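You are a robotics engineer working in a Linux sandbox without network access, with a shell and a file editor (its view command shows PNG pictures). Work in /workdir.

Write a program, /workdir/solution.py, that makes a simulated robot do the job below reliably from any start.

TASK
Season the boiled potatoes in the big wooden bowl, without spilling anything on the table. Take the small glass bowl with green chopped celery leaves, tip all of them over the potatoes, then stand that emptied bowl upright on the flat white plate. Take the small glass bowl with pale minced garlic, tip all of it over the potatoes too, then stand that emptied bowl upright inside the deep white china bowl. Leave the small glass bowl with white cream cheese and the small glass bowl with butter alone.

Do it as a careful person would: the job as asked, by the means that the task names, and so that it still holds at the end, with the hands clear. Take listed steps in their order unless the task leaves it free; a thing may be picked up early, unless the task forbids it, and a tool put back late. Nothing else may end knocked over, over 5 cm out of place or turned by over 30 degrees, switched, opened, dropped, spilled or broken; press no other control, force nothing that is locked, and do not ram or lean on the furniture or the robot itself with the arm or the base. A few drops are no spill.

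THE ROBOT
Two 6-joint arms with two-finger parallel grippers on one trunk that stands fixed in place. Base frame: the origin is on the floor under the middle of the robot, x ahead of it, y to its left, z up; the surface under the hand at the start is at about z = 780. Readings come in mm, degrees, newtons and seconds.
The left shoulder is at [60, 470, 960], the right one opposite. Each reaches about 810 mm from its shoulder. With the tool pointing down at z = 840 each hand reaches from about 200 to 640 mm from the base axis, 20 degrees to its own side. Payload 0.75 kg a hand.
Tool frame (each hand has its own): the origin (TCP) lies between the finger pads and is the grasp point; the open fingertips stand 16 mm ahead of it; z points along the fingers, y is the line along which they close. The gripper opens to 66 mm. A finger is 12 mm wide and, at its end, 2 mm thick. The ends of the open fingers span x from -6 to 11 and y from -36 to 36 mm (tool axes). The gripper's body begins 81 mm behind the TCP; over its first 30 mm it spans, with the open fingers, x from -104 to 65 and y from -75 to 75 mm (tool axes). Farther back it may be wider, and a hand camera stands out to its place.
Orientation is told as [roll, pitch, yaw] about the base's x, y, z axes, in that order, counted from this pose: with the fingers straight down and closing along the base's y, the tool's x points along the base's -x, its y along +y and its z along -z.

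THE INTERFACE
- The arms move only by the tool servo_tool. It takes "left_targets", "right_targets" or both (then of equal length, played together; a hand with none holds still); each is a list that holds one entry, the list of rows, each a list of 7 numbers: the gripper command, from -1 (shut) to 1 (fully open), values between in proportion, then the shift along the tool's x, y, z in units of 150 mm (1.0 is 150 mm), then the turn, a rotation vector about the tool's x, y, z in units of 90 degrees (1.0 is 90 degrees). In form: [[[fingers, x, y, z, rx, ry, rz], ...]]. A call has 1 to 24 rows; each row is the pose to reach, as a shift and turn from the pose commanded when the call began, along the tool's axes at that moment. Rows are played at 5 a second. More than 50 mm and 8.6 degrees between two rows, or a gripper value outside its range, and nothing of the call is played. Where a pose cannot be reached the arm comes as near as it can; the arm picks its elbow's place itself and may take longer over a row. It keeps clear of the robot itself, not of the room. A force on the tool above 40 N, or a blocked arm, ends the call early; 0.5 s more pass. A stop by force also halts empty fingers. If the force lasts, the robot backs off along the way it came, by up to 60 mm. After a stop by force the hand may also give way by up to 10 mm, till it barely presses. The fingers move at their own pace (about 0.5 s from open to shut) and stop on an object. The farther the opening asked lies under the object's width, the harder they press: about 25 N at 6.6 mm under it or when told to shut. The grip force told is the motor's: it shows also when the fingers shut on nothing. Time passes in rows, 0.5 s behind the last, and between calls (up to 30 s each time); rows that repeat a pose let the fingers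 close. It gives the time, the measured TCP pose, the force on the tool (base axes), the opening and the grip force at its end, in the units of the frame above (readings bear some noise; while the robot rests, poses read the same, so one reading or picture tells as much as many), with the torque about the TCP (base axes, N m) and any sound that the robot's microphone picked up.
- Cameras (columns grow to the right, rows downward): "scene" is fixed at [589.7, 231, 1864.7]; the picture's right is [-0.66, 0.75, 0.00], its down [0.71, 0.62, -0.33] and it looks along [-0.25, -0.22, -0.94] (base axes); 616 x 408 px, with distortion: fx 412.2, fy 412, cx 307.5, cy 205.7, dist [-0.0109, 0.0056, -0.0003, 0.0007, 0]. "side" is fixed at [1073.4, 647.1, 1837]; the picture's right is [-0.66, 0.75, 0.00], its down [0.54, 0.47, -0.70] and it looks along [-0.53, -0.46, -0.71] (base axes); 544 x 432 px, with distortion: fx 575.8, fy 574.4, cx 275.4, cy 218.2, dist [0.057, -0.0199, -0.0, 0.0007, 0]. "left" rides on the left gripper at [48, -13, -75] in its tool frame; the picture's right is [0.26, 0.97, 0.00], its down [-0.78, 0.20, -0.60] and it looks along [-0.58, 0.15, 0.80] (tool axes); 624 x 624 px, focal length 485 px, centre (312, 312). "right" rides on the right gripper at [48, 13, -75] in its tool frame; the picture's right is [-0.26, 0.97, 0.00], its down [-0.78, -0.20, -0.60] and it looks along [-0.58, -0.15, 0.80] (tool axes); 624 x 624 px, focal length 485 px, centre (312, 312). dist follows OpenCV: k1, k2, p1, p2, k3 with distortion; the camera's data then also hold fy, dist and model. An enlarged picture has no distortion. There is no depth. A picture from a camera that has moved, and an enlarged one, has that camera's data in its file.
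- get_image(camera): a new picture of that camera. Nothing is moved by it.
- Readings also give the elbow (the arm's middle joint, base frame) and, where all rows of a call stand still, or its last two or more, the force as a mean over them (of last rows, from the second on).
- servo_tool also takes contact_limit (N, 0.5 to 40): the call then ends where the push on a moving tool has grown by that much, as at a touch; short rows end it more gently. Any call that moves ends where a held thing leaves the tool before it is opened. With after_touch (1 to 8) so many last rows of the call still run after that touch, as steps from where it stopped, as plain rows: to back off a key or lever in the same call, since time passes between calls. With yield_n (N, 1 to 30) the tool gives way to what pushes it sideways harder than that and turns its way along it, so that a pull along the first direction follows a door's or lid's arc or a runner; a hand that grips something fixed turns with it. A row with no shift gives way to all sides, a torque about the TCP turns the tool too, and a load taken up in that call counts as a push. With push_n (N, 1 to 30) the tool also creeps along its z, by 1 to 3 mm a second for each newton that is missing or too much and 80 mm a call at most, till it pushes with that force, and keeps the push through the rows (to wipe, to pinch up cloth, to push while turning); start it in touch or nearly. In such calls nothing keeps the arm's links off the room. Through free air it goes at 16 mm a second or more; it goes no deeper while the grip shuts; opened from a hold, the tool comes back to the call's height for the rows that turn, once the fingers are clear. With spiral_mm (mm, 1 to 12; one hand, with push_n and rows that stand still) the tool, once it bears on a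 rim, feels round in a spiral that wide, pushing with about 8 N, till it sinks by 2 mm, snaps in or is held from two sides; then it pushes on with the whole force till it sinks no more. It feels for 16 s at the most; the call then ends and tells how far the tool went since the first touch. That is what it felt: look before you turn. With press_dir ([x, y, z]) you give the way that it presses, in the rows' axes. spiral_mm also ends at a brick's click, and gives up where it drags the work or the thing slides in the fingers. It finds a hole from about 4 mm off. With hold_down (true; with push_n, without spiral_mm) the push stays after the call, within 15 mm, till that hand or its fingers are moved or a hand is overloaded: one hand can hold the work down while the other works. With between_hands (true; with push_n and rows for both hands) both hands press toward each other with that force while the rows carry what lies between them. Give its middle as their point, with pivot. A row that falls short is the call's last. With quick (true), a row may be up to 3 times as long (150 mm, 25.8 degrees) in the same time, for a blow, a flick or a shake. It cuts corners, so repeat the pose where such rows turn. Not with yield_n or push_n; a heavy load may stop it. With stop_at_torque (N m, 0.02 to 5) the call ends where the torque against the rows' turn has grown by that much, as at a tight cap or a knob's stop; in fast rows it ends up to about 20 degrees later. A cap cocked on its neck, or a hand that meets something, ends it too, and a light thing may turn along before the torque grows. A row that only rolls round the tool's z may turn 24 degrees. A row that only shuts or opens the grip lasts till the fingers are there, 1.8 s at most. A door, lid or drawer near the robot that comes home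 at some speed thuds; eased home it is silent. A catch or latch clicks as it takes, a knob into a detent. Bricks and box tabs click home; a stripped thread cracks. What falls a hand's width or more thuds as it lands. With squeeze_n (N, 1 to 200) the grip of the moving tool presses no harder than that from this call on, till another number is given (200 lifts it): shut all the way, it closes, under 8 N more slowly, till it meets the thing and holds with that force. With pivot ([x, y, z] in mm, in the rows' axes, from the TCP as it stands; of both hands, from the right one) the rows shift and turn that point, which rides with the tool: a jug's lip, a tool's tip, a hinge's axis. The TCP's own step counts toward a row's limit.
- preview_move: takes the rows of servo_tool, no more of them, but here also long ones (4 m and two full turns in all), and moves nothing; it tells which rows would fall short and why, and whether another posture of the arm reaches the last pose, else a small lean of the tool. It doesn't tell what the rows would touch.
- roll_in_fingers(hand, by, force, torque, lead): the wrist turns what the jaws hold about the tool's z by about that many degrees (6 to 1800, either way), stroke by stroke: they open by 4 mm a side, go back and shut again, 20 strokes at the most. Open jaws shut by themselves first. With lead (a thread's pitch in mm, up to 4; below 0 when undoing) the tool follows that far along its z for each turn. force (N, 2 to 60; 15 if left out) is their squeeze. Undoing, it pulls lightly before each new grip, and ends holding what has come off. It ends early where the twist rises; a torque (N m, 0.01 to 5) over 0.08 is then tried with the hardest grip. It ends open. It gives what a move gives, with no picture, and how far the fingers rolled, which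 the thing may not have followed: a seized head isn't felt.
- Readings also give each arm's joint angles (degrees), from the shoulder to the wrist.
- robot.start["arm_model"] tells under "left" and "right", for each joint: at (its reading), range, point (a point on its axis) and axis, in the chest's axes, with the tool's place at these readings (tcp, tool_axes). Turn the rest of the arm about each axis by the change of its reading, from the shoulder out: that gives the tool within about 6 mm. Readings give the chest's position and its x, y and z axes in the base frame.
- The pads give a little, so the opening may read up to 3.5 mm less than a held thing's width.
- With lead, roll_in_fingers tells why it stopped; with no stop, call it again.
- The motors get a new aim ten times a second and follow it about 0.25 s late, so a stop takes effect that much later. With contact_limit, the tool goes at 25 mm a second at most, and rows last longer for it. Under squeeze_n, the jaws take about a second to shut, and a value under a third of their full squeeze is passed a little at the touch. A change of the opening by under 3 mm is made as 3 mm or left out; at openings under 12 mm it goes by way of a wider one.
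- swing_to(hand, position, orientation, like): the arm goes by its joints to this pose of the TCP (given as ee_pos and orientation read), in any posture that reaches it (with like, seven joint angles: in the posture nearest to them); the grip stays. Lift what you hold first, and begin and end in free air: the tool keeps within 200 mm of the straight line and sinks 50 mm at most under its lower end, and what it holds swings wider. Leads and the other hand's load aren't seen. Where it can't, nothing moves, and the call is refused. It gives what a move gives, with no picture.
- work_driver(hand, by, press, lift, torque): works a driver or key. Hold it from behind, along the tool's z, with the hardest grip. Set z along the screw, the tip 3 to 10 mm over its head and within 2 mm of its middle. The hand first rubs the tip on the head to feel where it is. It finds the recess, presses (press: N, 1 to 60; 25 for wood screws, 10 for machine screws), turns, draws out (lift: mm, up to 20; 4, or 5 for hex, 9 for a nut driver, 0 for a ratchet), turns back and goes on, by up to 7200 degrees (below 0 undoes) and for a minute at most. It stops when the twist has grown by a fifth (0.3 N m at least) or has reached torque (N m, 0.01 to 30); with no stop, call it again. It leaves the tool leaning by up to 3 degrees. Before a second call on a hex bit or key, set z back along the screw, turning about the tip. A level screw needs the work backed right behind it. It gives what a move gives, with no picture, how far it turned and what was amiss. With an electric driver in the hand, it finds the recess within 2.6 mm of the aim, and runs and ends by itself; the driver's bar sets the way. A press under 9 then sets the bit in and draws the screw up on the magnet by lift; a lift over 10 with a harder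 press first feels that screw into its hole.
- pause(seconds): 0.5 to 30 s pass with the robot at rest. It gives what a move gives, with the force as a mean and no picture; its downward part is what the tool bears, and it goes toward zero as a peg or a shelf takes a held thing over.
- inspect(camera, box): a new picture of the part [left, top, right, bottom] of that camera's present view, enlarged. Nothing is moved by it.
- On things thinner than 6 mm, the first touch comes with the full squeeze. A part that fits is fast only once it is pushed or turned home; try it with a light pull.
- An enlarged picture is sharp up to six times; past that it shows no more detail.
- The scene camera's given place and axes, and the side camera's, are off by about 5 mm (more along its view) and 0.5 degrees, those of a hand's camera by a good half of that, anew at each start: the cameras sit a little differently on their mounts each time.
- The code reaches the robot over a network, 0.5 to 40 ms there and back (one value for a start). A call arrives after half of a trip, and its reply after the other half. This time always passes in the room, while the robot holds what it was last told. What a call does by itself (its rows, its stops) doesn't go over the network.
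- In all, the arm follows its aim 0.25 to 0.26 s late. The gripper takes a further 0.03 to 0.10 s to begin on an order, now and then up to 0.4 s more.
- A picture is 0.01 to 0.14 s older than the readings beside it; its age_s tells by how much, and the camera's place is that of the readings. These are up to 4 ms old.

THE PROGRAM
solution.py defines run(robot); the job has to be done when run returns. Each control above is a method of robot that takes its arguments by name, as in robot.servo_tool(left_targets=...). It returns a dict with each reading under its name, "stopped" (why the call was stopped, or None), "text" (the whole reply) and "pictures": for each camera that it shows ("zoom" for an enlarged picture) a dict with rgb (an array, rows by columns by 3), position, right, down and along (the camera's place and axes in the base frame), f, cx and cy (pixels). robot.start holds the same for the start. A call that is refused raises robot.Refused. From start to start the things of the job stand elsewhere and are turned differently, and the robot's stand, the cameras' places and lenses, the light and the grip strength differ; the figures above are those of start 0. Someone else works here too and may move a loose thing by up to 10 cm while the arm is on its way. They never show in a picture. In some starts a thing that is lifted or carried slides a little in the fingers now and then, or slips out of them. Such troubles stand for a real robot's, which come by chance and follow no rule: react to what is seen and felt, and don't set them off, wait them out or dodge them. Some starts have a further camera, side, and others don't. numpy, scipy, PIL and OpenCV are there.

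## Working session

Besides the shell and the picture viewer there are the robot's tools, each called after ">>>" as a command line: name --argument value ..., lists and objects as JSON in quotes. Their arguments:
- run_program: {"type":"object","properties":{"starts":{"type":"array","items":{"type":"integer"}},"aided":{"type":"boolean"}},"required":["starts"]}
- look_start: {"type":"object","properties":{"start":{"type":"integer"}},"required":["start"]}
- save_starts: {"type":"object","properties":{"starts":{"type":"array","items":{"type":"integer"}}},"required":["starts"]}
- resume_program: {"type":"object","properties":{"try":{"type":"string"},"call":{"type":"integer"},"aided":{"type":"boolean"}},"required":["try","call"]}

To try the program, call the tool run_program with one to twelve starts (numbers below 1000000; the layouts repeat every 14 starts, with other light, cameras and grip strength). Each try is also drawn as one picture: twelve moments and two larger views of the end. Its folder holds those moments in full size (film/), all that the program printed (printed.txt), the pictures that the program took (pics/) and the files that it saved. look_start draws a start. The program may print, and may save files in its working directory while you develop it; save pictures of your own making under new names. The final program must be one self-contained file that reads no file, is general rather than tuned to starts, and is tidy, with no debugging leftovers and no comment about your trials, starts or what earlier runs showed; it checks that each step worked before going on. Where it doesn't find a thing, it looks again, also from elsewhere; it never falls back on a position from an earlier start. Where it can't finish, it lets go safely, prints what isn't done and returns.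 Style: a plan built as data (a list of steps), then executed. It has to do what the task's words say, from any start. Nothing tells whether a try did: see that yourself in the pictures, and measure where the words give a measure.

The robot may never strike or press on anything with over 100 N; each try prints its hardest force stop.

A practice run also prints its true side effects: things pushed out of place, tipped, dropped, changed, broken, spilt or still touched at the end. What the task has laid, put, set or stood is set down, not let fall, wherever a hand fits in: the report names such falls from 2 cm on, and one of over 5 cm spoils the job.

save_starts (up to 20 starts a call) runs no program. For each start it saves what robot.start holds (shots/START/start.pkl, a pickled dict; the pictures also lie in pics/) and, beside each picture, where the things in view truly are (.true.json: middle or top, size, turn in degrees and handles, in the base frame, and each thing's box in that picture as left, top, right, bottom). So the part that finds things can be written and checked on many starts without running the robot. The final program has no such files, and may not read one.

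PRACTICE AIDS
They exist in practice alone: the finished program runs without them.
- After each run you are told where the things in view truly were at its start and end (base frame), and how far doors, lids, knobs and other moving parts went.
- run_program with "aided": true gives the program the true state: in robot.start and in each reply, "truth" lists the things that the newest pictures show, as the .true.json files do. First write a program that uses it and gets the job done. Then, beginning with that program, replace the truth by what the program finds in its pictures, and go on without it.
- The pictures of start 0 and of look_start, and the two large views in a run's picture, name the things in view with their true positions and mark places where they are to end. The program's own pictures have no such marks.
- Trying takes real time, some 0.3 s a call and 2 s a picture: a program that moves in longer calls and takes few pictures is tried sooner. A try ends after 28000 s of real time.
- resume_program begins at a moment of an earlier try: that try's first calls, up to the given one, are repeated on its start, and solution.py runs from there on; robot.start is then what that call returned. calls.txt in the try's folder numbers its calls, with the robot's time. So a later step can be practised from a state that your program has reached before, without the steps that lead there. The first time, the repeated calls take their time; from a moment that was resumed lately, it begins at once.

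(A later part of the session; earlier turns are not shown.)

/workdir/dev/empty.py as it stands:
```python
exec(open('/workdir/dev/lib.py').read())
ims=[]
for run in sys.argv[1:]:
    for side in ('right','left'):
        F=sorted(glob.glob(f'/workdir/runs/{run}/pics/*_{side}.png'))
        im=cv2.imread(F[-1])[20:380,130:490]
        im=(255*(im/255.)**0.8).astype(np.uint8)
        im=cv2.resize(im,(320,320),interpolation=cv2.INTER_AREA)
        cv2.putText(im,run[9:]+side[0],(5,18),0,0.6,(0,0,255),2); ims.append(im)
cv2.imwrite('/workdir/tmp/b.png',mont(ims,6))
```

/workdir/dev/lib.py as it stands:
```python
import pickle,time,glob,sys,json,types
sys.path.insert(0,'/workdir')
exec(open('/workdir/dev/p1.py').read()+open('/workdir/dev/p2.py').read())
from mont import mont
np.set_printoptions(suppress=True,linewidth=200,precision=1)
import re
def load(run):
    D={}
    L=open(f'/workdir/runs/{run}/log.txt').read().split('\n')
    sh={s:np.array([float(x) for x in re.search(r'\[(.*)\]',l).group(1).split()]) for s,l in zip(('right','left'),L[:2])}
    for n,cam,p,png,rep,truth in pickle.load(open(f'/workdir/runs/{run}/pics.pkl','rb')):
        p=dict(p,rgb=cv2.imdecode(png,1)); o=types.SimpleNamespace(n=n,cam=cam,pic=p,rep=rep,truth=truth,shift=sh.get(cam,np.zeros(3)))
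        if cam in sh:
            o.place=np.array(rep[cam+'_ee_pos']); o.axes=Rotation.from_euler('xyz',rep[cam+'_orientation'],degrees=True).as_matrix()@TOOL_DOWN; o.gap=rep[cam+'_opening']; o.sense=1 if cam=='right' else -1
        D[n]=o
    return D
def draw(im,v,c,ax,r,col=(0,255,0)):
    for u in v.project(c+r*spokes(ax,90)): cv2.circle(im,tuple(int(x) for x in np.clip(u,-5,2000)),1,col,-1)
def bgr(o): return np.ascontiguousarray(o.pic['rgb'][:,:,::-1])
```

>>> run_program --starts '[172,173,174,175,176,177,178,179,180,181,182,183]'

```text
start 172: the program ran to its end; ended at 179 s after 122 calls; force stops 0; side effects: none; picture: runs/122_start172/film.png
truly, at the start (base frame, mm): small glass bowl middle [500.0, -230.0, 801.0], turned -90.0 degrees; wooden bowl middle [480.0, 0.0, 822.0], turned -90.0 degrees; side plate middle [345.0, -240.0, 790.0], turned -90.0 degrees; small glass bowl middle [477.0, 334.0, 801.0], turned -54.0 degrees; serving dish middle [307.0, 306.0, 814.0], turned 73.0 degrees; serving spoon middle [384.0, -4.0, 845.0], turned -134.0 degrees; potato piece middle [431.0, -2.0, 815.0], turned -97.0 degrees; potato piece middle [407.0, 11.0, 798.0], turned -89.0 degrees; potato piece middle [423.0, -19.0, 798.0], turned -93.0 degrees; potato piece middle [437.0, -59.0, 800.0], turned -90.0 degrees; potato piece middle [459.0, -40.0, 814.0], turned -89.0 degrees; potato piece middle [454.0, -75.0, 801.0], turned -92.0 degrees; potato piece middle [444.0, -38.0, 794.0], turned -98.0 degrees; potato piece middle [432.0, 5.0, 796.0], turned -92.0 degrees; potato piece middle [463.0, 0.0, 811.0], turned -85.0 degrees; potato piece middle [481.0, -61.0, 814.0], turned -83.0 degrees
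truly, at the end (base frame, mm): small glass bowl middle [348.0, -245.0, 807.0], turned -56.0 degrees; wooden bowl middle [480.0, 0.0, 822.0], turned -90.0 degrees; side plate middle [345.0, -240.0, 790.0], turned -90.0 degrees; small glass bowl middle [303.0, 307.0, 809.0], turned -12.0 degrees; serving dish middle [300.0, 305.0, 814.0], turned 71.0 degrees; teaspoon middle [570.0, 700.0, 787.0], turned -78.0 degrees; dish cloth middle [551.0, -701.0, 769.0], its own corners [[384.0, -573.0, 769.0], [421.0, -857.0, 769.0], [709.0, -825.0, 769.0], [671.0, -540.0, 770.0]], 100% lying open; kitchen scale tare button middle [679.0, 635.0, 799.0], slid to -0.0 (shut 0.0, open 2.0)
truly, parts that move: kitchen scale tare button slides from 0 (shut) to 2 (open) mm: -0 at the start, -0 to -0 on the way, -0 at the end
Both bowls are emptied over the potatoes and stand in their places.

start 173: the program ran to its end; ended at 177 s after 121 calls; force stops 0; side effects: none; picture: runs/122_start173/film.png
truly, at the start (base frame, mm): small glass bowl middle [500.0, -180.0, 801.0], turned -90.0 degrees; wooden bowl middle [480.0, 50.0, 822.0], turned -90.0 degrees; side plate middle [345.0, -190.0, 790.0], turned -90.0 degrees; small glass bowl middle [478.0, 346.0, 801.0], turned 94.0 degrees; serving dish middle [319.0, 395.0, 814.0], turned -16.0 degrees; serving spoon middle [384.0, 46.0, 845.0], turned -134.0 degrees; potato piece middle [407.0, 61.0, 798.0], turned -89.0 degrees; potato piece middle [431.0, 48.0, 815.0], turned -97.0 degrees; potato piece middle [437.0, -9.0, 800.0], turned -90.0 degrees; potato piece middle [470.0, 95.0, 814.0], turned -86.0 degrees; potato piece middle [423.0, 31.0, 798.0], turned -93.0 degrees; potato piece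 middle [459.0, 10.0, 814.0], turned -89.0 degrees; potato piece middle [421.0, 75.0, 795.0], turned -89.0 degrees; potato piece middle [454.0, -25.0, 801.0], turned -92.0 degrees; potato piece middle [444.0, 12.0, 794.0], turned -98.0 degrees; potato piece middle [481.0, -11.0, 814.0], turned -83.0 degrees
truly, at the end (base frame, mm): small glass bowl middle [355.0, -201.0, 807.0], turned -71.0 degrees; wooden bowl middle [480.0, 50.0, 822.0], turned -90.0 degrees; side plate middle [345.0, -190.0, 790.0], turned -90.0 degrees; small glass bowl middle [322.0, 393.0, 809.0], turned 85.0 degrees; serving dish middle [317.0, 391.0, 814.0], turned -19.0 degrees; dish cloth middle [551.0, -651.0, 769.0], its own corners [[384.0, -523.0, 769.0], [421.0, -807.0, 769.0], [709.0, -775.0, 769.0], [671.0, -490.0, 770.0]], 100% lying open
Both bowls are emptied over the potatoes and stand in their places.

start 174: the program ran to its end; ended at 262 s after 184 calls; force stops 0; side effects: none; picture: runs/122_start174/film.png
truly, at the start (base frame, mm): small glass bowl middle [550.0, -180.0, 801.0], turned -90.0 degrees; wooden bowl middle [530.0, 50.0, 822.0], turned -90.0 degrees; side plate middle [395.0, -190.0, 790.0], turned -90.0 degrees; small glass bowl middle [534.0, 372.0, 801.0], turned -26.0 degrees; serving dish middle [361.0, 325.0, 814.0], turned -64.0 degrees; serving spoon middle [434.0, 46.0, 845.0], turned -134.0 degrees; potato piece middle [457.0, 61.0, 798.0], turned -89.0 degrees; potato piece middle [471.0, 75.0, 795.0], turned -89.0 degrees; potato piece middle [481.0, 48.0, 815.0], turned -97.0 degrees; potato piece middle [487.0, -9.0, 800.0], turned -90.0 degrees; potato piece middle [520.0, 95.0, 814.0], turned -86.0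 degrees; potato piece middle [473.0, 31.0, 798.0], turned -93.0 degrees; potato piece middle [504.0, -25.0, 801.0], turned -92.0 degrees; potato piece middle [509.0, 10.0, 814.0], turned -89.0 degrees; potato piece middle [502.0, 74.0, 797.0], turned -91.0 degrees; potato piece middle [513.0, 50.0, 811.0], turned -85.0 degrees
truly, at the end (base frame, mm): small glass bowl middle [393.0, -191.0, 807.0], turned -68.0 degrees; wooden bowl middle [530.0, 50.0, 822.0], turned -90.0 degrees; side plate middle [395.0, -190.0, 790.0], turned -90.0 degrees; small glass bowl middle [346.0, 336.0, 809.0], turned -55.0 degrees; serving dish middle [343.0, 338.0, 814.0], turned -64.0 degrees; dish cloth middle [601.0, -651.0, 769.0], its own corners [[434.0, -523.0, 769.0], [471.0, -807.0, 769.0], [759.0, -775.0, 769.0], [721.0, -490.0, 770.0]], 100% lying open; teaspoon middle [620.0, 750.0, 787.0], turned -78.0 degrees
truly, parts that move: kitchen scale tare button slides from 0 (shut) to 2 (open) mm: -0 at the start, -0 to -0 on the way, -0 at the end
Trouble: something is left in the garlic bowl.
Not done: get the last bits out of the garlic bowl.

start 175: the program ran to its end; ended at 170 s after 123 calls; force stops 0; side effects: none; picture: runs/122_start175/film.png
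truly, at the start (base frame, mm): small glass bowl middle [600.0, -230.0, 801.0], turned -90.0 degrees; wooden bowl middle [580.0, 0.0, 822.0], turned -90.0 degrees; side plate middle [445.0, -240.0, 790.0], turned -90.0 degrees; small glass bowl middle [588.0, 363.0, 801.0], turned -141.0 degrees; serving dish middle [407.0, 279.0, 814.0], turned -162.0 degrees; serving spoon middle [484.0, -4.0, 845.0], turned -134.0 degrees; potato piece middle [507.0, 11.0, 798.0], turned -89.0 degrees; potato piece middle [531.0, -3.0, 815.0], turned -97.0 degrees; potato piece middle [570.0, 45.0, 814.0], turned -86.0 degrees; potato piece middle [522.0, -20.0, 798.0], turned -93.0 degrees; potato piece middle [552.0, 24.0, 797.0], turned -91.0 degrees; potato piece middle [563.0, 0.0, 811.0], turned -85.0 degrees; potato piece middle [584.0, 22.0, 809.0], turned -97.0 degrees; potato piece middle [601.0, 69.0, 803.0], turned -92.0 degrees; potato piece middle [559.0, -40.0, 814.0], turned -89.0 degrees; potato piece middle [619.0, 47.0, 817.0], turned -82.0 degrees
truly, at the end (base frame, mm): small glass bowl middle [441.0, -250.0, 807.0], turned -85.0 degrees; wooden bowl middle [580.0, 0.0, 822.0], turned -90.0 degrees; side plate middle [445.0, -240.0, 790.0], turned -90.0 degrees; small glass bowl middle [420.0, 282.0, 809.0], turned -176.0 degrees; serving dish middle [411.0, 282.0, 814.0], turned -158.0 degrees; teaspoon middle [670.0, 700.0, 787.0], turned -78.0 degrees; dish cloth middle [651.0, -701.0, 769.0], its own corners [[484.0, -573.0, 769.0], [521.0, -858.0, 769.0], [809.0, -825.0, 769.0], [771.0, -540.0, 770.0]], 100% lying open
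truly, parts that move: kitchen scale tare button slides from 0 (shut) to 2 (open) mm: -0 at the start, -0 to -0 on the way, -0 at the end
Both bowls are emptied over the potatoes and stand in their places.

start 176: the program ran to its end; ended at 178 s after 124 calls; force stops 0; side effects: none; picture: runs/122_start176/film.png
truly, at the start (base frame, mm): small glass bowl middle [600.0, -180.0, 801.0], turned -90.0 degrees; wooden bowl middle [580.0, 50.0, 822.0], turned -90.0 degrees; side plate middle [445.0, -190.0, 790.0], turned -90.0 degrees; small glass bowl middle [593.0, 293.0, 801.0], turned -13.0 degrees; serving dish middle [410.0, 364.0, 814.0], turned 73.0 degrees; serving spoon middle [484.0, 46.0, 845.0], turned -134.0 degrees; potato piece middle [537.0, -9.0, 800.0], turned -90.0 degrees; potato piece middle [523.0, 31.0, 798.0], turned -93.0 degrees; potato piece middle [507.0, 61.0, 798.0], turned -89.0 degrees; potato piece middle [531.0, 48.0, 815.0], turned -97.0 degrees; potato piece middle [554.0, -25.0, 801.0], turned -92.0 degrees; potato piece middle [559.0, 10.0, 814.0], turned -89.0 degrees; potato piece middle [544.0, 12.0, 794.0], turned -98.0 degrees; potato piece middle [521.0, 75.0, 795.0], turned -89.0 degrees; potato piece middle [548.0, 29.0, 794.0], turned -89.0 degrees; potato piece middle [581.0, -11.0, 814.0], turned -83.0 degrees
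truly, at the end (base frame, mm): small glass bowl middle [442.0, -190.0, 807.0], turned -81.0 degrees; wooden bowl middle [580.0, 50.0, 822.0], turned -90.0 degrees; side plate middle [445.0, -190.0, 790.0], turned -90.0 degrees; small glass bowl middle [405.0, 358.0, 809.0], turned -31.0 degrees; serving dish middle [402.0, 366.0, 814.0], turned 74.0 degrees; dish cloth middle [651.0, -651.0, 769.0], its own corners [[484.0, -523.0, 769.0], [521.0, -807.0, 769.0], [809.0, -775.0, 769.0], [771.0, -490.0, 770.0]], 100% lying open; teaspoon middle [670.0, 750.0, 787.0], turned -78.0 degrees
Both bowls are emptied over the potatoes and stand in their places.

start 177: the program ran to its end; ended at 179 s after 124 calls; force stops 0; side effects: none; picture: runs/122_start177/film.png
truly, at the start (base frame, mm): small glass bowl middle [550.0, -230.0, 801.0], turned -90.0 degrees; wooden bowl middle [530.0, 0.0, 822.0], turned -90.0 degrees; side plate middle [395.0, -240.0, 790.0], turned -90.0 degrees; small glass bowl middle [530.0, 257.0, 801.0], turned 130.0 degrees; serving dish middle [380.0, 240.0, 814.0], turned -90.0 degrees; serving spoon middle [434.0, -4.0, 845.0], turned -134.0 degrees; potato piece middle [457.0, 11.0, 798.0], turned -89.0 degrees; potato piece middle [481.0, -3.0, 815.0], turned -97.0 degrees; potato piece middle [471.0, 25.0, 795.0], turned -89.0 degrees; potato piece middle [472.0, -20.0, 798.0], turned -93.0 degrees; potato piece middle [487.0, -60.0, 800.0], turned -90.0 degrees; potato piece middle [509.0, -40.0, 814.0], turned -89.0 degrees; potato piece middle [520.0, 45.0, 814.0], turned -86.0 degrees; potato piece middle [504.0, -75.0, 801.0], turned -92.0 degrees; potato piece middle [502.0, 24.0, 797.0],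 turned -91.0 degrees; potato piece middle [494.0, -38.0, 794.0], turned -98.0 degrees
truly, at the end (base frame, mm): small glass bowl middle [395.0, -240.0, 807.0], turned -66.0 degrees; wooden bowl middle [530.0, 0.0, 822.0], turned -90.0 degrees; side plate middle [395.0, -240.0, 790.0], turned -90.0 degrees; small glass bowl middle [377.0, 240.0, 809.0], turned 132.0 degrees; serving dish middle [375.0, 244.0, 814.0], turned -91.0 degrees; teaspoon middle [620.0, 700.0, 787.0], turned -78.0 degrees; dish cloth middle [601.0, -701.0, 769.0], its own corners [[434.0, -573.0, 769.0], [471.0, -858.0, 769.0], [759.0, -825.0, 769.0], [721.0, -540.0, 770.0]], 100% lying open
truly, parts that move: kitchen scale tare button slides from 0 (shut) to 2 (open) mm: -0 at the start, -0 to -0 on the way, -0 at the end
Both bowls are emptied over the potatoes and stand in their places.

start 178: the program ran to its end; ended at 175 s after 127 calls; force stops 0; side effects: none; picture: runs/122_start178/film.png
truly, at the start (base frame, mm): small glass bowl middle [600.0, -230.0, 801.0], turned -90.0 degrees; wooden bowl middle [580.0, 0.0, 822.0], turned -90.0 degrees; side plate middle [426.0, -287.0, 790.0], turned -102.0 degrees; small glass bowl middle [584.0, 313.0, 801.0], turned 74.0 degrees; serving dish middle [417.0, 321.0, 814.0], turned 1.0 degrees; serving spoon middle [484.0, -4.0, 845.0], turned -134.0 degrees; potato piece middle [507.0, 11.0, 798.0], turned -89.0 degrees; potato piece middle [531.0, -3.0, 815.0], turned -97.0 degrees; potato piece middle [570.0, 45.0, 814.0], turned -86.0 degrees; potato piece middle [522.0, -20.0, 798.0], turned -93.0 degrees; potato piece middle [552.0, 24.0, 797.0], turned -91.0 degrees; potato piece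 middle [563.0, 0.0, 811.0], turned -85.0 degrees; potato piece middle [584.0, 22.0, 809.0], turned -97.0 degrees; potato piece middle [601.0, 69.0, 803.0], turned -92.0 degrees; potato piece middle [559.0, -40.0, 814.0], turned -89.0 degrees; potato piece middle [619.0, 47.0, 817.0], turned -82.0 degrees
truly, at the end (base frame, mm): small glass bowl middle [424.0, -290.0, 807.0], turned -71.0 degrees; wooden bowl middle [580.0, 0.0, 822.0], turned -90.0 degrees; side plate middle [426.0, -287.0, 790.0], turned -102.0 degrees; small glass bowl middle [418.0, 322.0, 809.0], turned 73.0 degrees; serving dish middle [410.0, 325.0, 814.0], turned 2.0 degrees; teaspoon middle [670.0, 700.0, 787.0], turned -78.0 degrees; dish cloth middle [651.0, -701.0, 769.0], its own corners [[484.0, -573.0, 769.0], [521.0, -858.0, 769.0], [809.0, -825.0, 769.0], [771.0, -540.0, 770.0]], 100% lying open
truly, parts that move: kitchen scale tare button slides from 0 (shut) to 2 (open) mm: -0 at the start, -0 to -0 on the way, -0 at the end
Both bowls are emptied over the potatoes and stand in their places.

start 179: the program ran to its end; ended at 174 s after 125 calls; force stops 0; side effects: none; picture: runs/122_start179/film.png
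truly, at the start (base frame, mm): small glass bowl middle [600.0, -180.0, 801.0], turned -90.0 degrees; wooden bowl middle [580.0, 50.0, 822.0], turned -90.0 degrees; side plate middle [445.0, -190.0, 790.0], turned -90.0 degrees; small glass bowl middle [590.0, 359.0, 801.0], turned -176.0 degrees; serving dish middle [428.0, 317.0, 814.0], turned -56.0 degrees; serving spoon middle [484.0, 46.0, 845.0], turned -134.0 degrees; potato piece middle [507.0, 61.0, 798.0], turned -89.0 degrees; potato piece middle [521.0, 75.0, 795.0], turned -89.0 degrees; potato piece middle [531.0, 47.0, 815.0], turned -97.0 degrees; potato piece middle [570.0, 95.0, 814.0], turned -86.0 degrees; potato piece middle [523.0, 30.0, 798.0], turned -93.0 degrees; potato piece middle [552.0, 74.0, 797.0], turned -91.0 degrees; potato piece middle [563.0, 50.0, 811.0], turned -85.0 degrees; potato piece middle [578.0, 92.0, 796.0], turned -89.0 degrees; potato piece middle [559.0, 10.0, 814.0], turned -89.0 degrees; potato piece middle [584.0, 72.0, 809.0], turned -97.0 degrees
truly, at the end (base frame, mm): small glass bowl middle [450.0, -197.0, 807.0], turned -82.0 degrees; wooden bowl middle [580.0, 50.0, 822.0], turned -90.0 degrees; side plate middle [445.0, -190.0, 790.0], turned -90.0 degrees; small glass bowl middle [434.0, 314.0, 809.0], turned 173.0 degrees; serving dish middle [426.0, 318.0, 814.0], turned -56.0 degrees; dish cloth middle [651.0, -651.0, 769.0], its own corners [[484.0, -523.0, 769.0], [521.0, -808.0, 769.0], [809.0, -775.0, 769.0], [771.0, -490.0, 770.0]], 100% lying open; teaspoon middle [670.0, 750.0, 787.0], turned -78.0 degrees
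truly, parts that move: kitchen scale tare button slides from 0 (shut) to 2 (open) mm: -0 at the start, -0 to -0 on the way, -0 at the end
Both bowls are emptied over the potatoes and stand in their places.

start 180: the program ran to its end; ended at 179 s after 125 calls; force stops 0; side effects: none; picture: runs/122_start180/film.png
truly, at the start (base frame, mm): small glass bowl middle [550.0, -230.0, 801.0], turned -90.0 degrees; wooden bowl middle [530.0, 0.0, 822.0], turned -90.0 degrees; side plate middle [395.0, -240.0, 790.0], turned -90.0 degrees; small glass bowl middle [540.0, 230.0, 801.0], turned -90.0 degrees; serving dish middle [402.0, 280.0, 814.0], turned -88.0 degrees; serving spoon middle [434.0, -4.0, 845.0], turned -134.0 degrees; potato piece middle [457.0, 11.0, 798.0], turned -89.0 degrees; potato piece middle [481.0, -2.0, 815.0], turned -97.0 degrees; potato piece middle [473.0, -19.0, 798.0], turned -93.0 degrees; potato piece middle [487.0, -59.0, 800.0], turned -90.0 degrees; potato piece middle [471.0, 25.0, 795.0], turned -89.0 degrees; potato piece middle [509.0, -40.0, 814.0], turned -89.0 degrees; potato piece middle [520.0, 45.0, 814.0], turned -86.0 degrees; potato piece middle [504.0, -75.0, 801.0], turned -92.0 degrees; potato piece middle [494.0, -38.0, 794.0], turned -98.0 degrees; potato piece middle [482.0, 5.0, 796.0], turned -92.0 degrees
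truly, at the end (base frame, mm): small glass bowl middle [395.0, -243.0, 807.0], turned -67.0 degrees; wooden bowl middle [530.0, 0.0, 822.0], turned -90.0 degrees; side plate middle [395.0, -240.0, 790.0], turned -90.0 degrees; small glass bowl middle [401.0, 286.0, 809.0], turned -67.0 degrees; serving dish middle [394.0, 289.0, 814.0], turned -88.0 degrees; dish cloth middle [601.0, -701.0, 769.0], its own corners [[434.0, -573.0, 769.0], [471.0, -857.0, 769.0], [759.0, -825.0, 769.0], [721.0, -540.0, 770.0]], 100% lying open
truly, parts that move: salt spout flap turns from 0 (shut) to 55 (open) degrees: -0 at the start, -0 to -0 on the way, -0 at the end
Both bowls are emptied over the potatoes and stand in their places.

start 181: the program ran to its end; ended at 182 s after 124 calls; force stops 0; side effects: none; picture: runs/122_start181/film.png
truly, at the start (base frame, mm): small glass bowl middle [600.0, -180.0, 801.0], turned -90.0 degrees; wooden bowl middle [580.0, 50.0, 822.0], turned -90.0 degrees; side plate middle [425.0, -238.0, 790.0], turned -100.0 degrees; small glass bowl middle [590.0, 264.0, 801.0], turned -170.0 degrees; serving dish middle [426.0, 400.0, 814.0], turned -78.0 degrees; serving spoon middle [484.0, 46.0, 845.0], turned -134.0 degrees; potato piece middle [507.0, 61.0, 798.0], turned -89.0 degrees; potato piece middle [531.0, 47.0, 815.0], turned -97.0 degrees; potato piece middle [521.0, 75.0, 795.0], turned -89.0 degrees; potato piece middle [523.0, 30.0, 798.0], turned -93.0 degrees; potato piece middle [570.0, 95.0, 814.0], turned -86.0 degrees; potato piece middle [552.0, 74.0, 797.0], turned -91.0 degrees; potato piece middle [563.0, 50.0, 811.0], turned -85.0 degrees; potato piece middle [537.0, -10.0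, 800.0], turned -90.0 degrees; potato piece middle [559.0, 10.0, 814.0], turned -89.0 degrees; potato piece middle [548.0, 28.0, 794.0], turned -89.0 degrees
truly, at the end (base frame, mm): small glass bowl middle [431.0, -244.0, 807.0], turned -79.0 degrees; wooden bowl middle [580.0, 50.0, 822.0], turned -90.0 degrees; side plate middle [425.0, -238.0, 790.0], turned -100.0 degrees; small glass bowl middle [420.0, 397.0, 809.0], turned 172.0 degrees; serving dish middle [418.0, 404.0, 814.0], turned -77.0 degrees; dish cloth middle [651.0, -651.0, 769.0], its own corners [[484.0, -523.0, 769.0], [521.0, -808.0, 769.0], [809.0, -775.0, 769.0], [771.0, -490.0, 770.0]], 100% lying open
Both bowls are emptied over the potatoes and stand in their places.

start 182: the program ran to its end; ended at 177 s after 123 calls; force stops 0; side effects: none; picture: runs/122_start182/film.png
truly, at the start (base frame, mm): small glass bowl middle [550.0, -230.0, 801.0], turned -90.0 degrees; wooden bowl middle [530.0, 0.0, 822.0], turned -90.0 degrees; side plate middle [388.0, -296.0, 790.0], turned 93.0 degrees; small glass bowl middle [541.0, 316.0, 801.0], turned -7.0 degrees; serving dish middle [371.0, 265.0, 814.0], turned 61.0 degrees; serving spoon middle [434.0, -4.0, 845.0], turned -134.0 degrees; potato piece middle [481.0, -2.0, 815.0], turned -97.0 degrees; potato piece middle [457.0, 11.0, 798.0], turned -89.0 degrees; potato piece middle [487.0, -59.0, 800.0], turned -90.0 degrees; potato piece middle [473.0, -19.0, 798.0], turned -93.0 degrees; potato piece middle [509.0, -40.0, 814.0], turned -89.0 degrees; potato piece middle [504.0, -75.0, 801.0], turned -92.0 degrees; potato piece middle [471.0, 25.0, 795.0], turned -89.0 degrees; potato piece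 middle [494.0, -38.0, 794.0], turned -98.0 degrees; potato piece middle [498.0, -21.0, 794.0], turned -89.0 degrees; potato piece middle [513.0, 0.0, 811.0], turned -85.0 degrees
truly, at the end (base frame, mm): small glass bowl middle [385.0, -288.0, 807.0], turned -64.0 degrees; wooden bowl middle [530.0, 0.0, 822.0], turned -90.0 degrees; side plate middle [388.0, -296.0, 790.0], turned 93.0 degrees; small glass bowl middle [377.0, 262.0, 809.0], turned -32.0 degrees; serving dish middle [371.0, 267.0, 814.0], turned 63.0 degrees; teaspoon middle [620.0, 700.0, 787.0], turned -78.0 degrees; dish cloth middle [601.0, -701.0, 769.0], its own corners [[434.0, -573.0, 769.0], [471.0, -857.0, 769.0], [759.0, -825.0, 769.0], [721.0, -540.0, 770.0]], 100% lying open
truly, parts that move: kitchen scale tare button slides from 0 (shut) to 2 (open) mm: -0 at the start, -0 to -0 on the way, -0 at the end
Both bowls are emptied over the potatoes and stand in their places.

start 183: the program ran to its end; ended at 178 s after 123 calls; force stops 0; side effects: none; picture: runs/122_start183/film.png
truly, at the start (base frame, mm): small glass bowl middle [500.0, -230.0, 801.0], turned -90.0 degrees; wooden bowl middle [480.0, 0.0, 822.0], turned -90.0 degrees; side plate middle [345.0, -240.0, 790.0], turned -90.0 degrees; small glass bowl middle [490.0, 230.0, 801.0], turned -90.0 degrees; serving dish middle [330.0, 312.0, 814.0], turned -25.0 degrees; serving spoon middle [384.0, -4.0, 845.0], turned -134.0 degrees; potato piece middle [431.0, -3.0, 815.0], turned -97.0 degrees; potato piece middle [407.0, 11.0, 798.0], turned -89.0 degrees; potato piece middle [437.0, -60.0, 800.0], turned -90.0 degrees; potato piece middle [422.0, -20.0, 798.0], turned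 -93.0 degrees; potato piece middle [459.0, -40.0, 814.0], turned -89.0 degrees; potato piece middle [470.0, 45.0, 814.0], turned -86.0 degrees; potato piece middle [454.0, -75.0, 801.0], turned -92.0 degrees; potato piece middle [421.0, 25.0, 795.0], turned -89.0 degrees; potato piece middle [444.0, -38.0, 794.0], turned -98.0 degrees; potato piece middle [432.0, 5.0, 796.0], turned -92.0 degrees
truly, at the end (base frame, mm): small glass bowl middle [343.0, -238.0, 807.0], turned -58.0 degrees; wooden bowl middle [480.0, 0.0, 822.0], turned -90.0 degrees; side plate middle [345.0, -240.0, 790.0], turned -90.0 degrees; small glass bowl middle [323.0, 312.0, 809.0], turned -20.0 degrees; serving dish middle [317.0, 314.0, 814.0], turned -26.0 degrees; teaspoon middle [570.0, 700.0, 787.0], turned -78.0 degrees; dish cloth middle [551.0, -701.0, 769.0], its own corners [[384.0, -573.0, 769.0], [421.0, -858.0, 769.0], [709.0, -825.0, 769.0], [671.0, -540.0, 770.0]], 100% lying open
truly, parts that move: kitchen scale tare button slides from 0 (shut) to 2 (open) mm: -0 at the start, -0 to -0 on the way, -0 at the end; salt spout flap turns from 0 (shut) to 55 (open) degrees: -0 at the start, -0 to -0 on the way, -0 at the end
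Both bowls are emptied over the potatoes and stand in their places.
```

```bash
cd /workdir && R=$(cd runs; ls -d 122_*) && python3 dev/empty.py $R && python3 dev/specks.py $R; ls runs/122_start174/pics | grep left.png
```

```text
122_start172 [([127.0, -138.0], 0.09)]
122_start173 []
122_start174 []
122_start175 []
122_start176 []
122_start177 []
122_start178 []
122_start179 []
122_start180 []
122_start181 []
122_start182 []
122_start183 []
000_left.png
080_left.png
087_left.png
090_left.png
098_left.png
110_left.png
111_left.png
114_left.png
117_left.png
119_left.png
121_left.png
136_left.png
145_left.png
153_left.png
156_left.png
163_left.png
174_left.png
175_left.png
178_left.png
181_left.png
183_left.png
185_left.png
200_left.png
```

View /workdir/tmp/b.png

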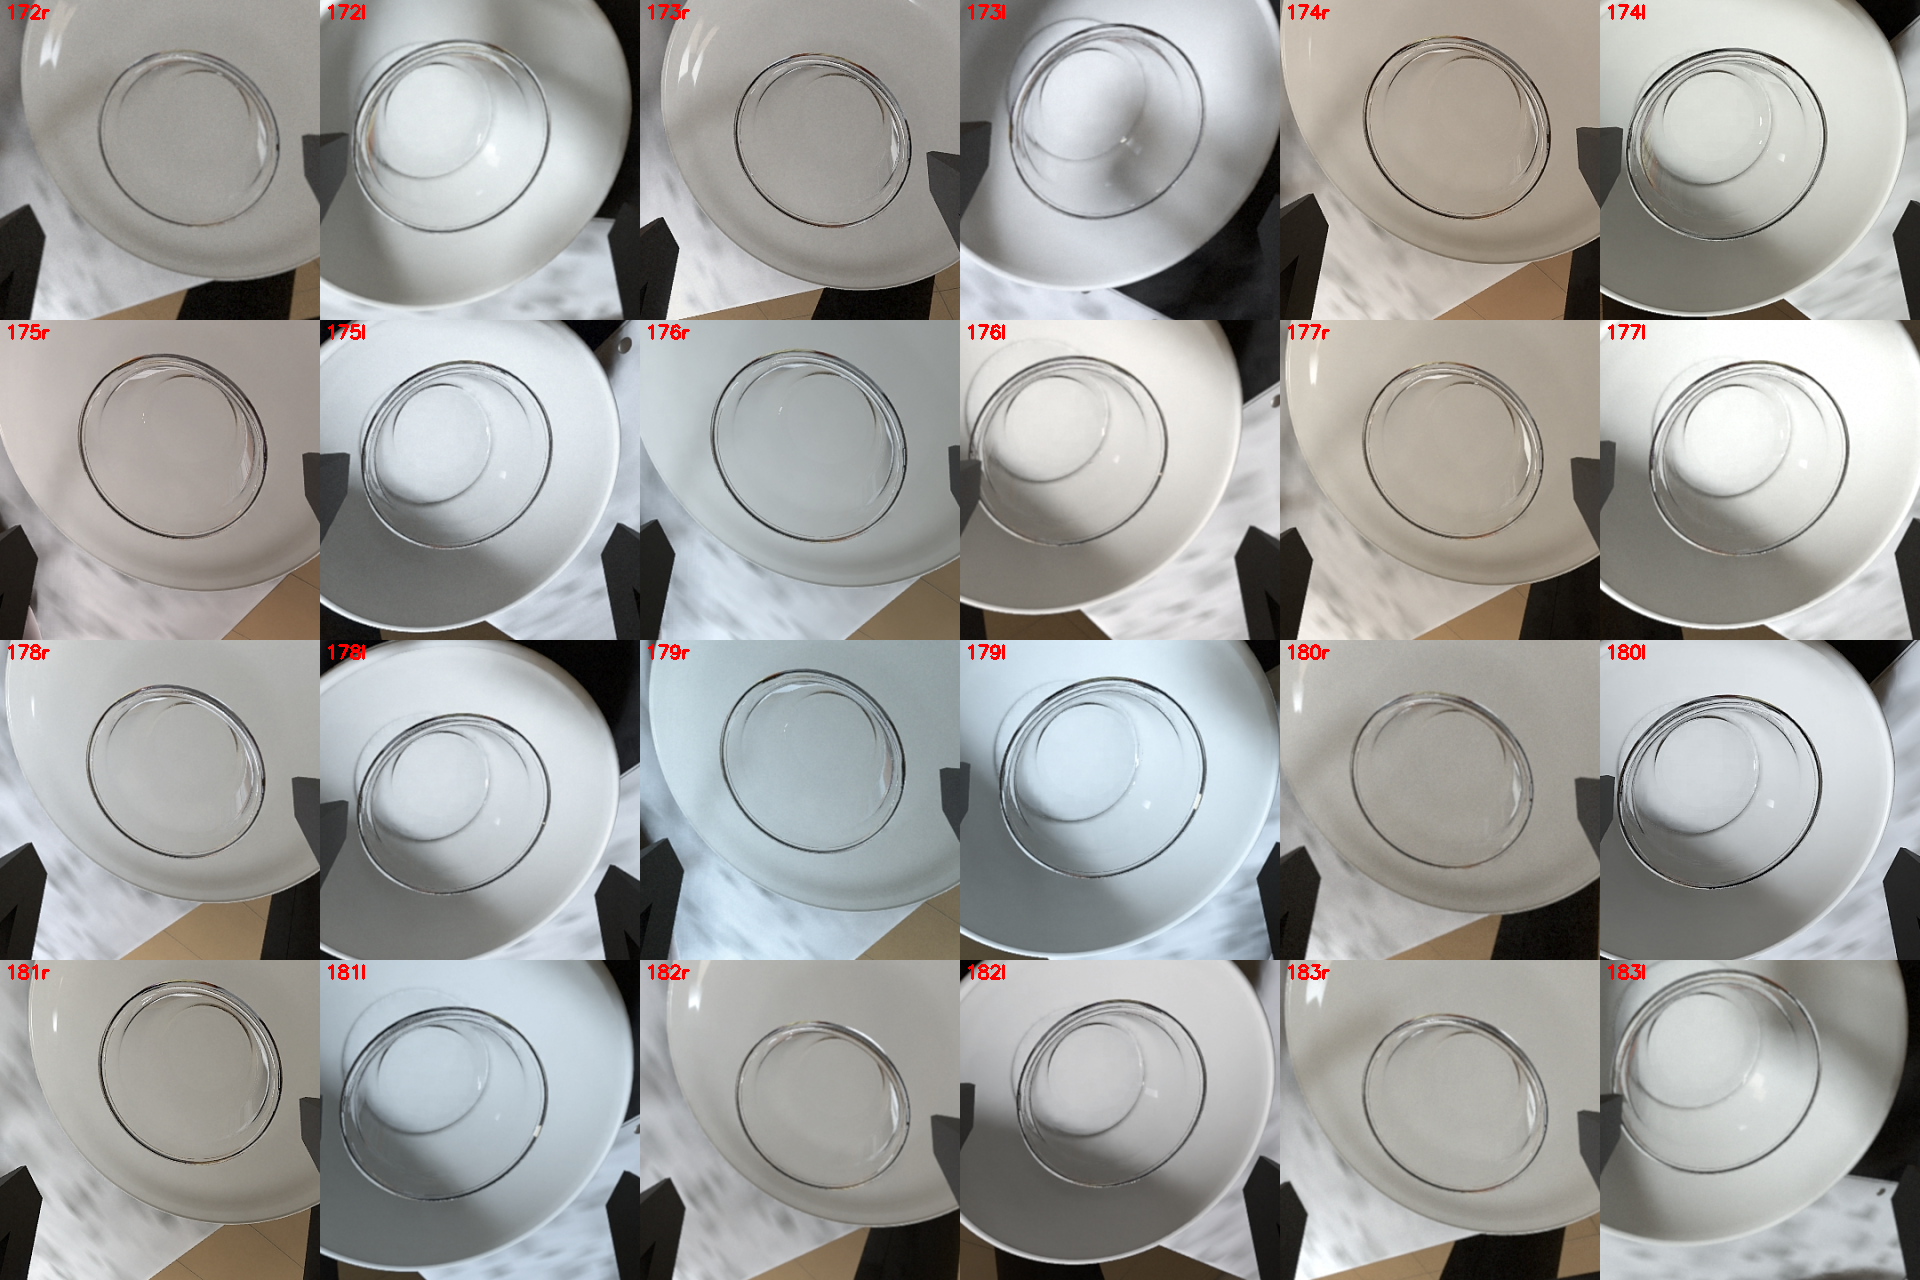

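```bash
cd /workdir && cat dev/lib.py; python3 - <<'E'
import cv2,numpy as np
F=['122_start174/pics/136_left.png','122_start174/pics/145_left.png','122_start174/pics/200_left.png']
import glob
F=['runs/'+f for f in F]+[sorted(glob.glob('runs/122_start172/pics/*_left.png'))[-1]]
ims=[cv2.resize(cv2.imread(f)[50:330,140:420],None,fx=2.6,fy=2.6,interpolation=cv2.INTER_CUBIC) for f in F]
cv2.imwrite('tmp/c.png',np.vstack([np.hstack(ims[:2]),np.hstack(ims[2:])]))
E
```

```text
import pickle,time,glob,sys,json,types
sys.path.insert(0,'/workdir')
exec(open('/workdir/dev/p1.py').read()+open('/workdir/dev/p2.py').read())
from mont import mont
np.set_printoptions(suppress=True,linewidth=200,precision=1)
import re
def load(run):
    D={}
    L=open(f'/workdir/runs/{run}/log.txt').read().split('\n')
    sh={s:np.array([float(x) for x in re.search(r'\[(.*)\]',l).group(1).split()]) for s,l in zip(('right','left'),L[:2])}
    for n,cam,p,png,rep,truth in pickle.load(open(f'/workdir/runs/{run}/pics.pkl','rb')):
        p=dict(p,rgb=cv2.imdecode(png,1)); o=types.SimpleNamespace(n=n,cam=cam,pic=p,rep=rep,truth=truth,shift=sh.get(cam,np.zeros(3)))
        if cam in sh:
            o.place=np.array(rep[cam+'_ee_pos']); o.axes=Rotation.from_euler('xyz',rep[cam+'_orientation'],degrees=True).as_matrix()@TOOL_DOWN; o.gap=rep[cam+'_opening']; o.sense=1 if cam=='right' else -1
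        D[n]=o
    return D
def draw(im,v,c,ax,r,col=(0,255,0)):
    for u in v.project(c+r*spokes(ax,90)): cv2.circle(im,tuple(int(x) for x in np.clip(u,-5,2000)),1,col,-1)
def bgr(o): return np.ascontiguousarray(o.pic['rgb'][:,:,::-1])
```

View /workdir/tmp/c.png

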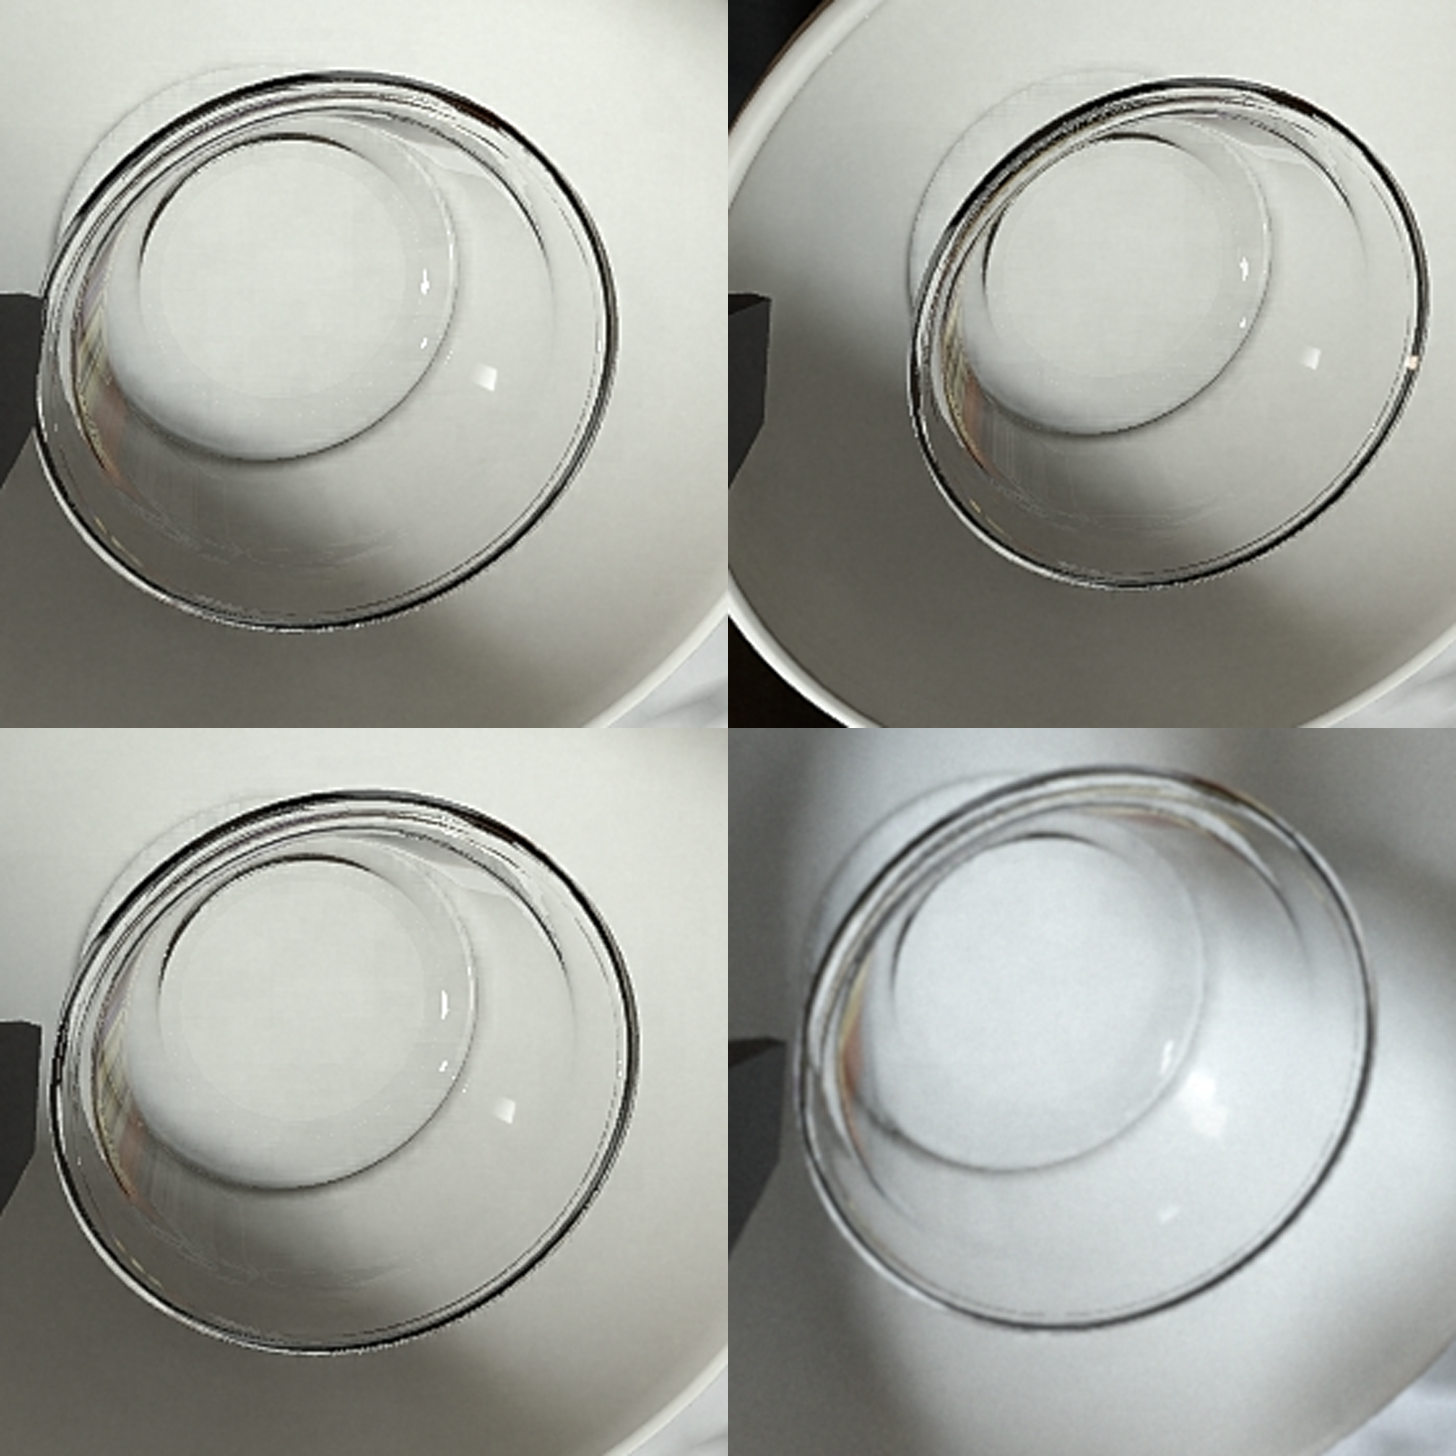

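```bash
cd /workdir && cat dev/left.py; ls dev/l?.py; tail -n 30 dev/l4.py; grep -l "shows_leftovers  True" runs/*/log.txt; grep -l "something is left" runs/*/printed.txt
```

```text
exec(open('/workdir/dev/lib.py').read())
ims=[]
for run in sys.argv[1:]:
    D=load(run); L=open(f'/workdir/runs/{run}/log.txt').read().split('\n')
    i=[k for k,l in enumerate(L) if 'leftovers' in l and 'True' in l][0]
    n=max(int(m.group(1)) for l in L[:i] for m in [re.match(r'\s+#(\d+) PIC',l)] if m)
    S=[o for o in D.values() if o.cam==D[n].cam and o.n<=n]
    for o in S[-4:]:
        I=np.asarray(o.pic['rgb'])[0:460,100:600]
        im=(255*(I/255.)**0.8).astype(np.uint8)[:,:,::-1].copy()
        im=cv2.resize(im,None,fx=0.9,fy=0.9,interpolation=cv2.INTER_AREA)
        cv2.putText(im,run[9:]+' '+str(o.n)+' g%.1f'%o.gap,(5,18),0,0.6,(0,0,255),2); ims.append(im)
cv2.imwrite('/workdir/tmp/b.png',mont(ims,4))
dev/l1.py
dev/l2.py
dev/l3.py
dev/l4.py
exec(open('/workdir/dev/lib.py').read())
C=pickle.load(open('/workdir/tmp/left.pkl','rb'))
def sc(image,inside,lim):
    soft=cv2.GaussianBlur(image,(0,0),1.5)
    tint=np.log(soft+4)
    clear=soft.max(-1)<lim
    red,green,blue=np.moveaxis(tint-np.median(tint[inside&clear],0),-1,0)*clear
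    yellow=np.clip(64+250*(green-blue-np.maximum(red-green,0)),0,255).astype(np.uint8)
    return (cv2.erode((yellow/250-cv2.medianBlur(yellow,41)/250),cv2.getStructuringElement(cv2.MORPH_ELLIPSE,(7,7)))*inside).max()
for lim in (300,252,248,240):
    R=sorted([(round(float(sc(im,ins,lim)),3),n) for n,t,im,ins in C])[::-1]
    print(lim,R[:14])
runs/017_start28/log.txt
runs/026_start20/log.txt
runs/026_start31/log.txt
runs/026_start35/log.txt
runs/034_start44/log.txt
runs/034_start46/log.txt
runs/035_start0/log.txt
runs/037_start22/log.txt
runs/062_start53/log.txt
runs/062_start59/log.txt
runs/065_start60/log.txt
runs/066_start70/log.txt
runs/066_start82/log.txt
runs/017_start28/printed.txt
runs/026_start20/printed.txt
runs/026_start31/printed.txt
runs/026_start35/printed.txt
runs/034_start44/printed.txt
runs/034_start46/printed.txt
runs/035_start0/printed.txt
runs/037_start22/printed.txt
runs/062_start53/printed.txt
runs/062_start59/printed.txt
runs/064_start53/printed.txt
runs/064_start59/printed.txt
runs/064_start60/printed.txt
runs/064_start61/printed.txt
runs/064_start62/printed.txt
runs/064_start63/printed.txt
runs/064_start64/printed.txt
runs/064_start65/printed.txt
runs/065_start60/printed.txt
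runs/065_start66/printed.txt
runs/065_start67/printed.txt
runs/065_start68/printed.txt
runs/065_start71/printed.txt
runs/065_start74/printed.txt
runs/066_start60/printed.txt
runs/066_start70/printed.txt
runs/066_start75/printed.txt
runs/066_start77/printed.txt
runs/066_start82/printed.txt
runs/066_start88/printed.txt
runs/097_start139/printed.txt
runs/120_start150/printed.txt
runs/120_start157/printed.txt
runs/122_start174/printed.txt
```

```bash
cd /workdir && cat dev/l3.py dev/l2.py; cat runs/122_start174/pics/136_left.json; head -5 runs/122_start174/calls.txt | cut -c1-300
```

```text
exec(open('/workdir/dev/lib.py').read())
C=pickle.load(open('/workdir/tmp/left.pkl','rb'))
def old(image,inside):
    tint=np.log(cv2.GaussianBlur(image,(0,0),1.5)+4)
    red,green,blue=np.moveaxis(tint-np.median(tint[inside],0),-1,0)
    yellow=np.clip(64+250*(green-blue-np.maximum(red-green,0)),0,255).astype(np.uint8)
    return cv2.erode((yellow/250-cv2.medianBlur(yellow,41)/250),cv2.getStructuringElement(cv2.MORPH_ELLIPSE,(7,7)))*inside
R=sorted([(old(im,ins).max(),k) for k,(n,t,im,ins) in enumerate(C)])[::-1]
ims=[]
for s,k in R[:24]:
    n,t,im,ins=C[k]; sp=old(im,ins); y,x=np.unravel_index(sp.argmax(),sp.shape)
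    I=np.ascontiguousarray(im.astype(np.uint8)[:,:,::-1]); cv2.circle(I,(int(x),int(y)),22,(255,0,255),1); cv2.putText(I,'%s %.3f'%(n.replace('_start','/'),s),(2,14),0,0.5,(0,0,255),1); ims.append(I[:250,20:260] if 0 else I)
cv2.imwrite('/workdir/tmp/b.png',mont(ims,6)); print([round(s,3) for s,k in R[:40]])
exec(open('/workdir/dev/lib.py').read())
import os
C=[]
for run in sorted(os.listdir('/workdir/runs')):
    if not re.match(r'0(1[6-9]|2\d|3[0-8]|6[2-9])_',run) or not os.path.exists(f'/workdir/runs/{run}/pics.pkl'): continue
    L=open(f'/workdir/runs/{run}/log.txt').read().split('\n')
    if not any('shows_leftovers' in l for l in L): continue
    try: D=load(run)
    except Exception: continue
    for i,l in enumerate(L):
        if l.startswith('== stand'): garlic='garlic' in l
        if 'shows_leftovers' in l and garlic:
            n=max(int(m.group(1)) for k in L[:i] for m in [re.match(r'\s+#(\d+) PIC',k)] if m); o=D[n]
            v=View(o.pic,o.shift)
            g=[np.array([float(x) for x in re.search(r'\[([^\]]*)\]',k).group(1).split()]) for k in L[:i] if 'fit_glass' in k][-1]
            sc,c=match_glass(v,g,25,0.12); rim=fit_glass(v,c,8.0)[1]
            grid,image,valid=v.plan(rim-GLASS_HEIGHT/2*UP,1.6*GLASS_RADIUS,0.5)
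            outline=v.project(np.concatenate([rim+(GLASS_RADIUS-5)*spokes(UP,40),rim-GLASS_HEIGHT*UP+GLASS_FOOT*spokes(UP,40)]))
            inside=valid&(Delaunay(outline).find_simplex(v.project(grid))>=0)
            C.append((run+'#%d'%n,'True' in l,image,inside))
pickle.dump(C,open('/workdir/tmp/left.pkl','wb')); print(len(C))
{"position": [383.7, 424.4, 995.5], "right": [0.733, -0.6023, 0.3162], "down": [-0.642, -0.4588, 0.6143], "along": [-0.2249, -0.6533, -0.7229], "f": 484.7, "cx": 312.0, "cy": 312.0, "age_s": 0.068}1 5.7 s servo_tool
2 9.5 s servo_tool
3 9.5 s get_image
4 10.2 s get_image
5 10.2 s inspect
```

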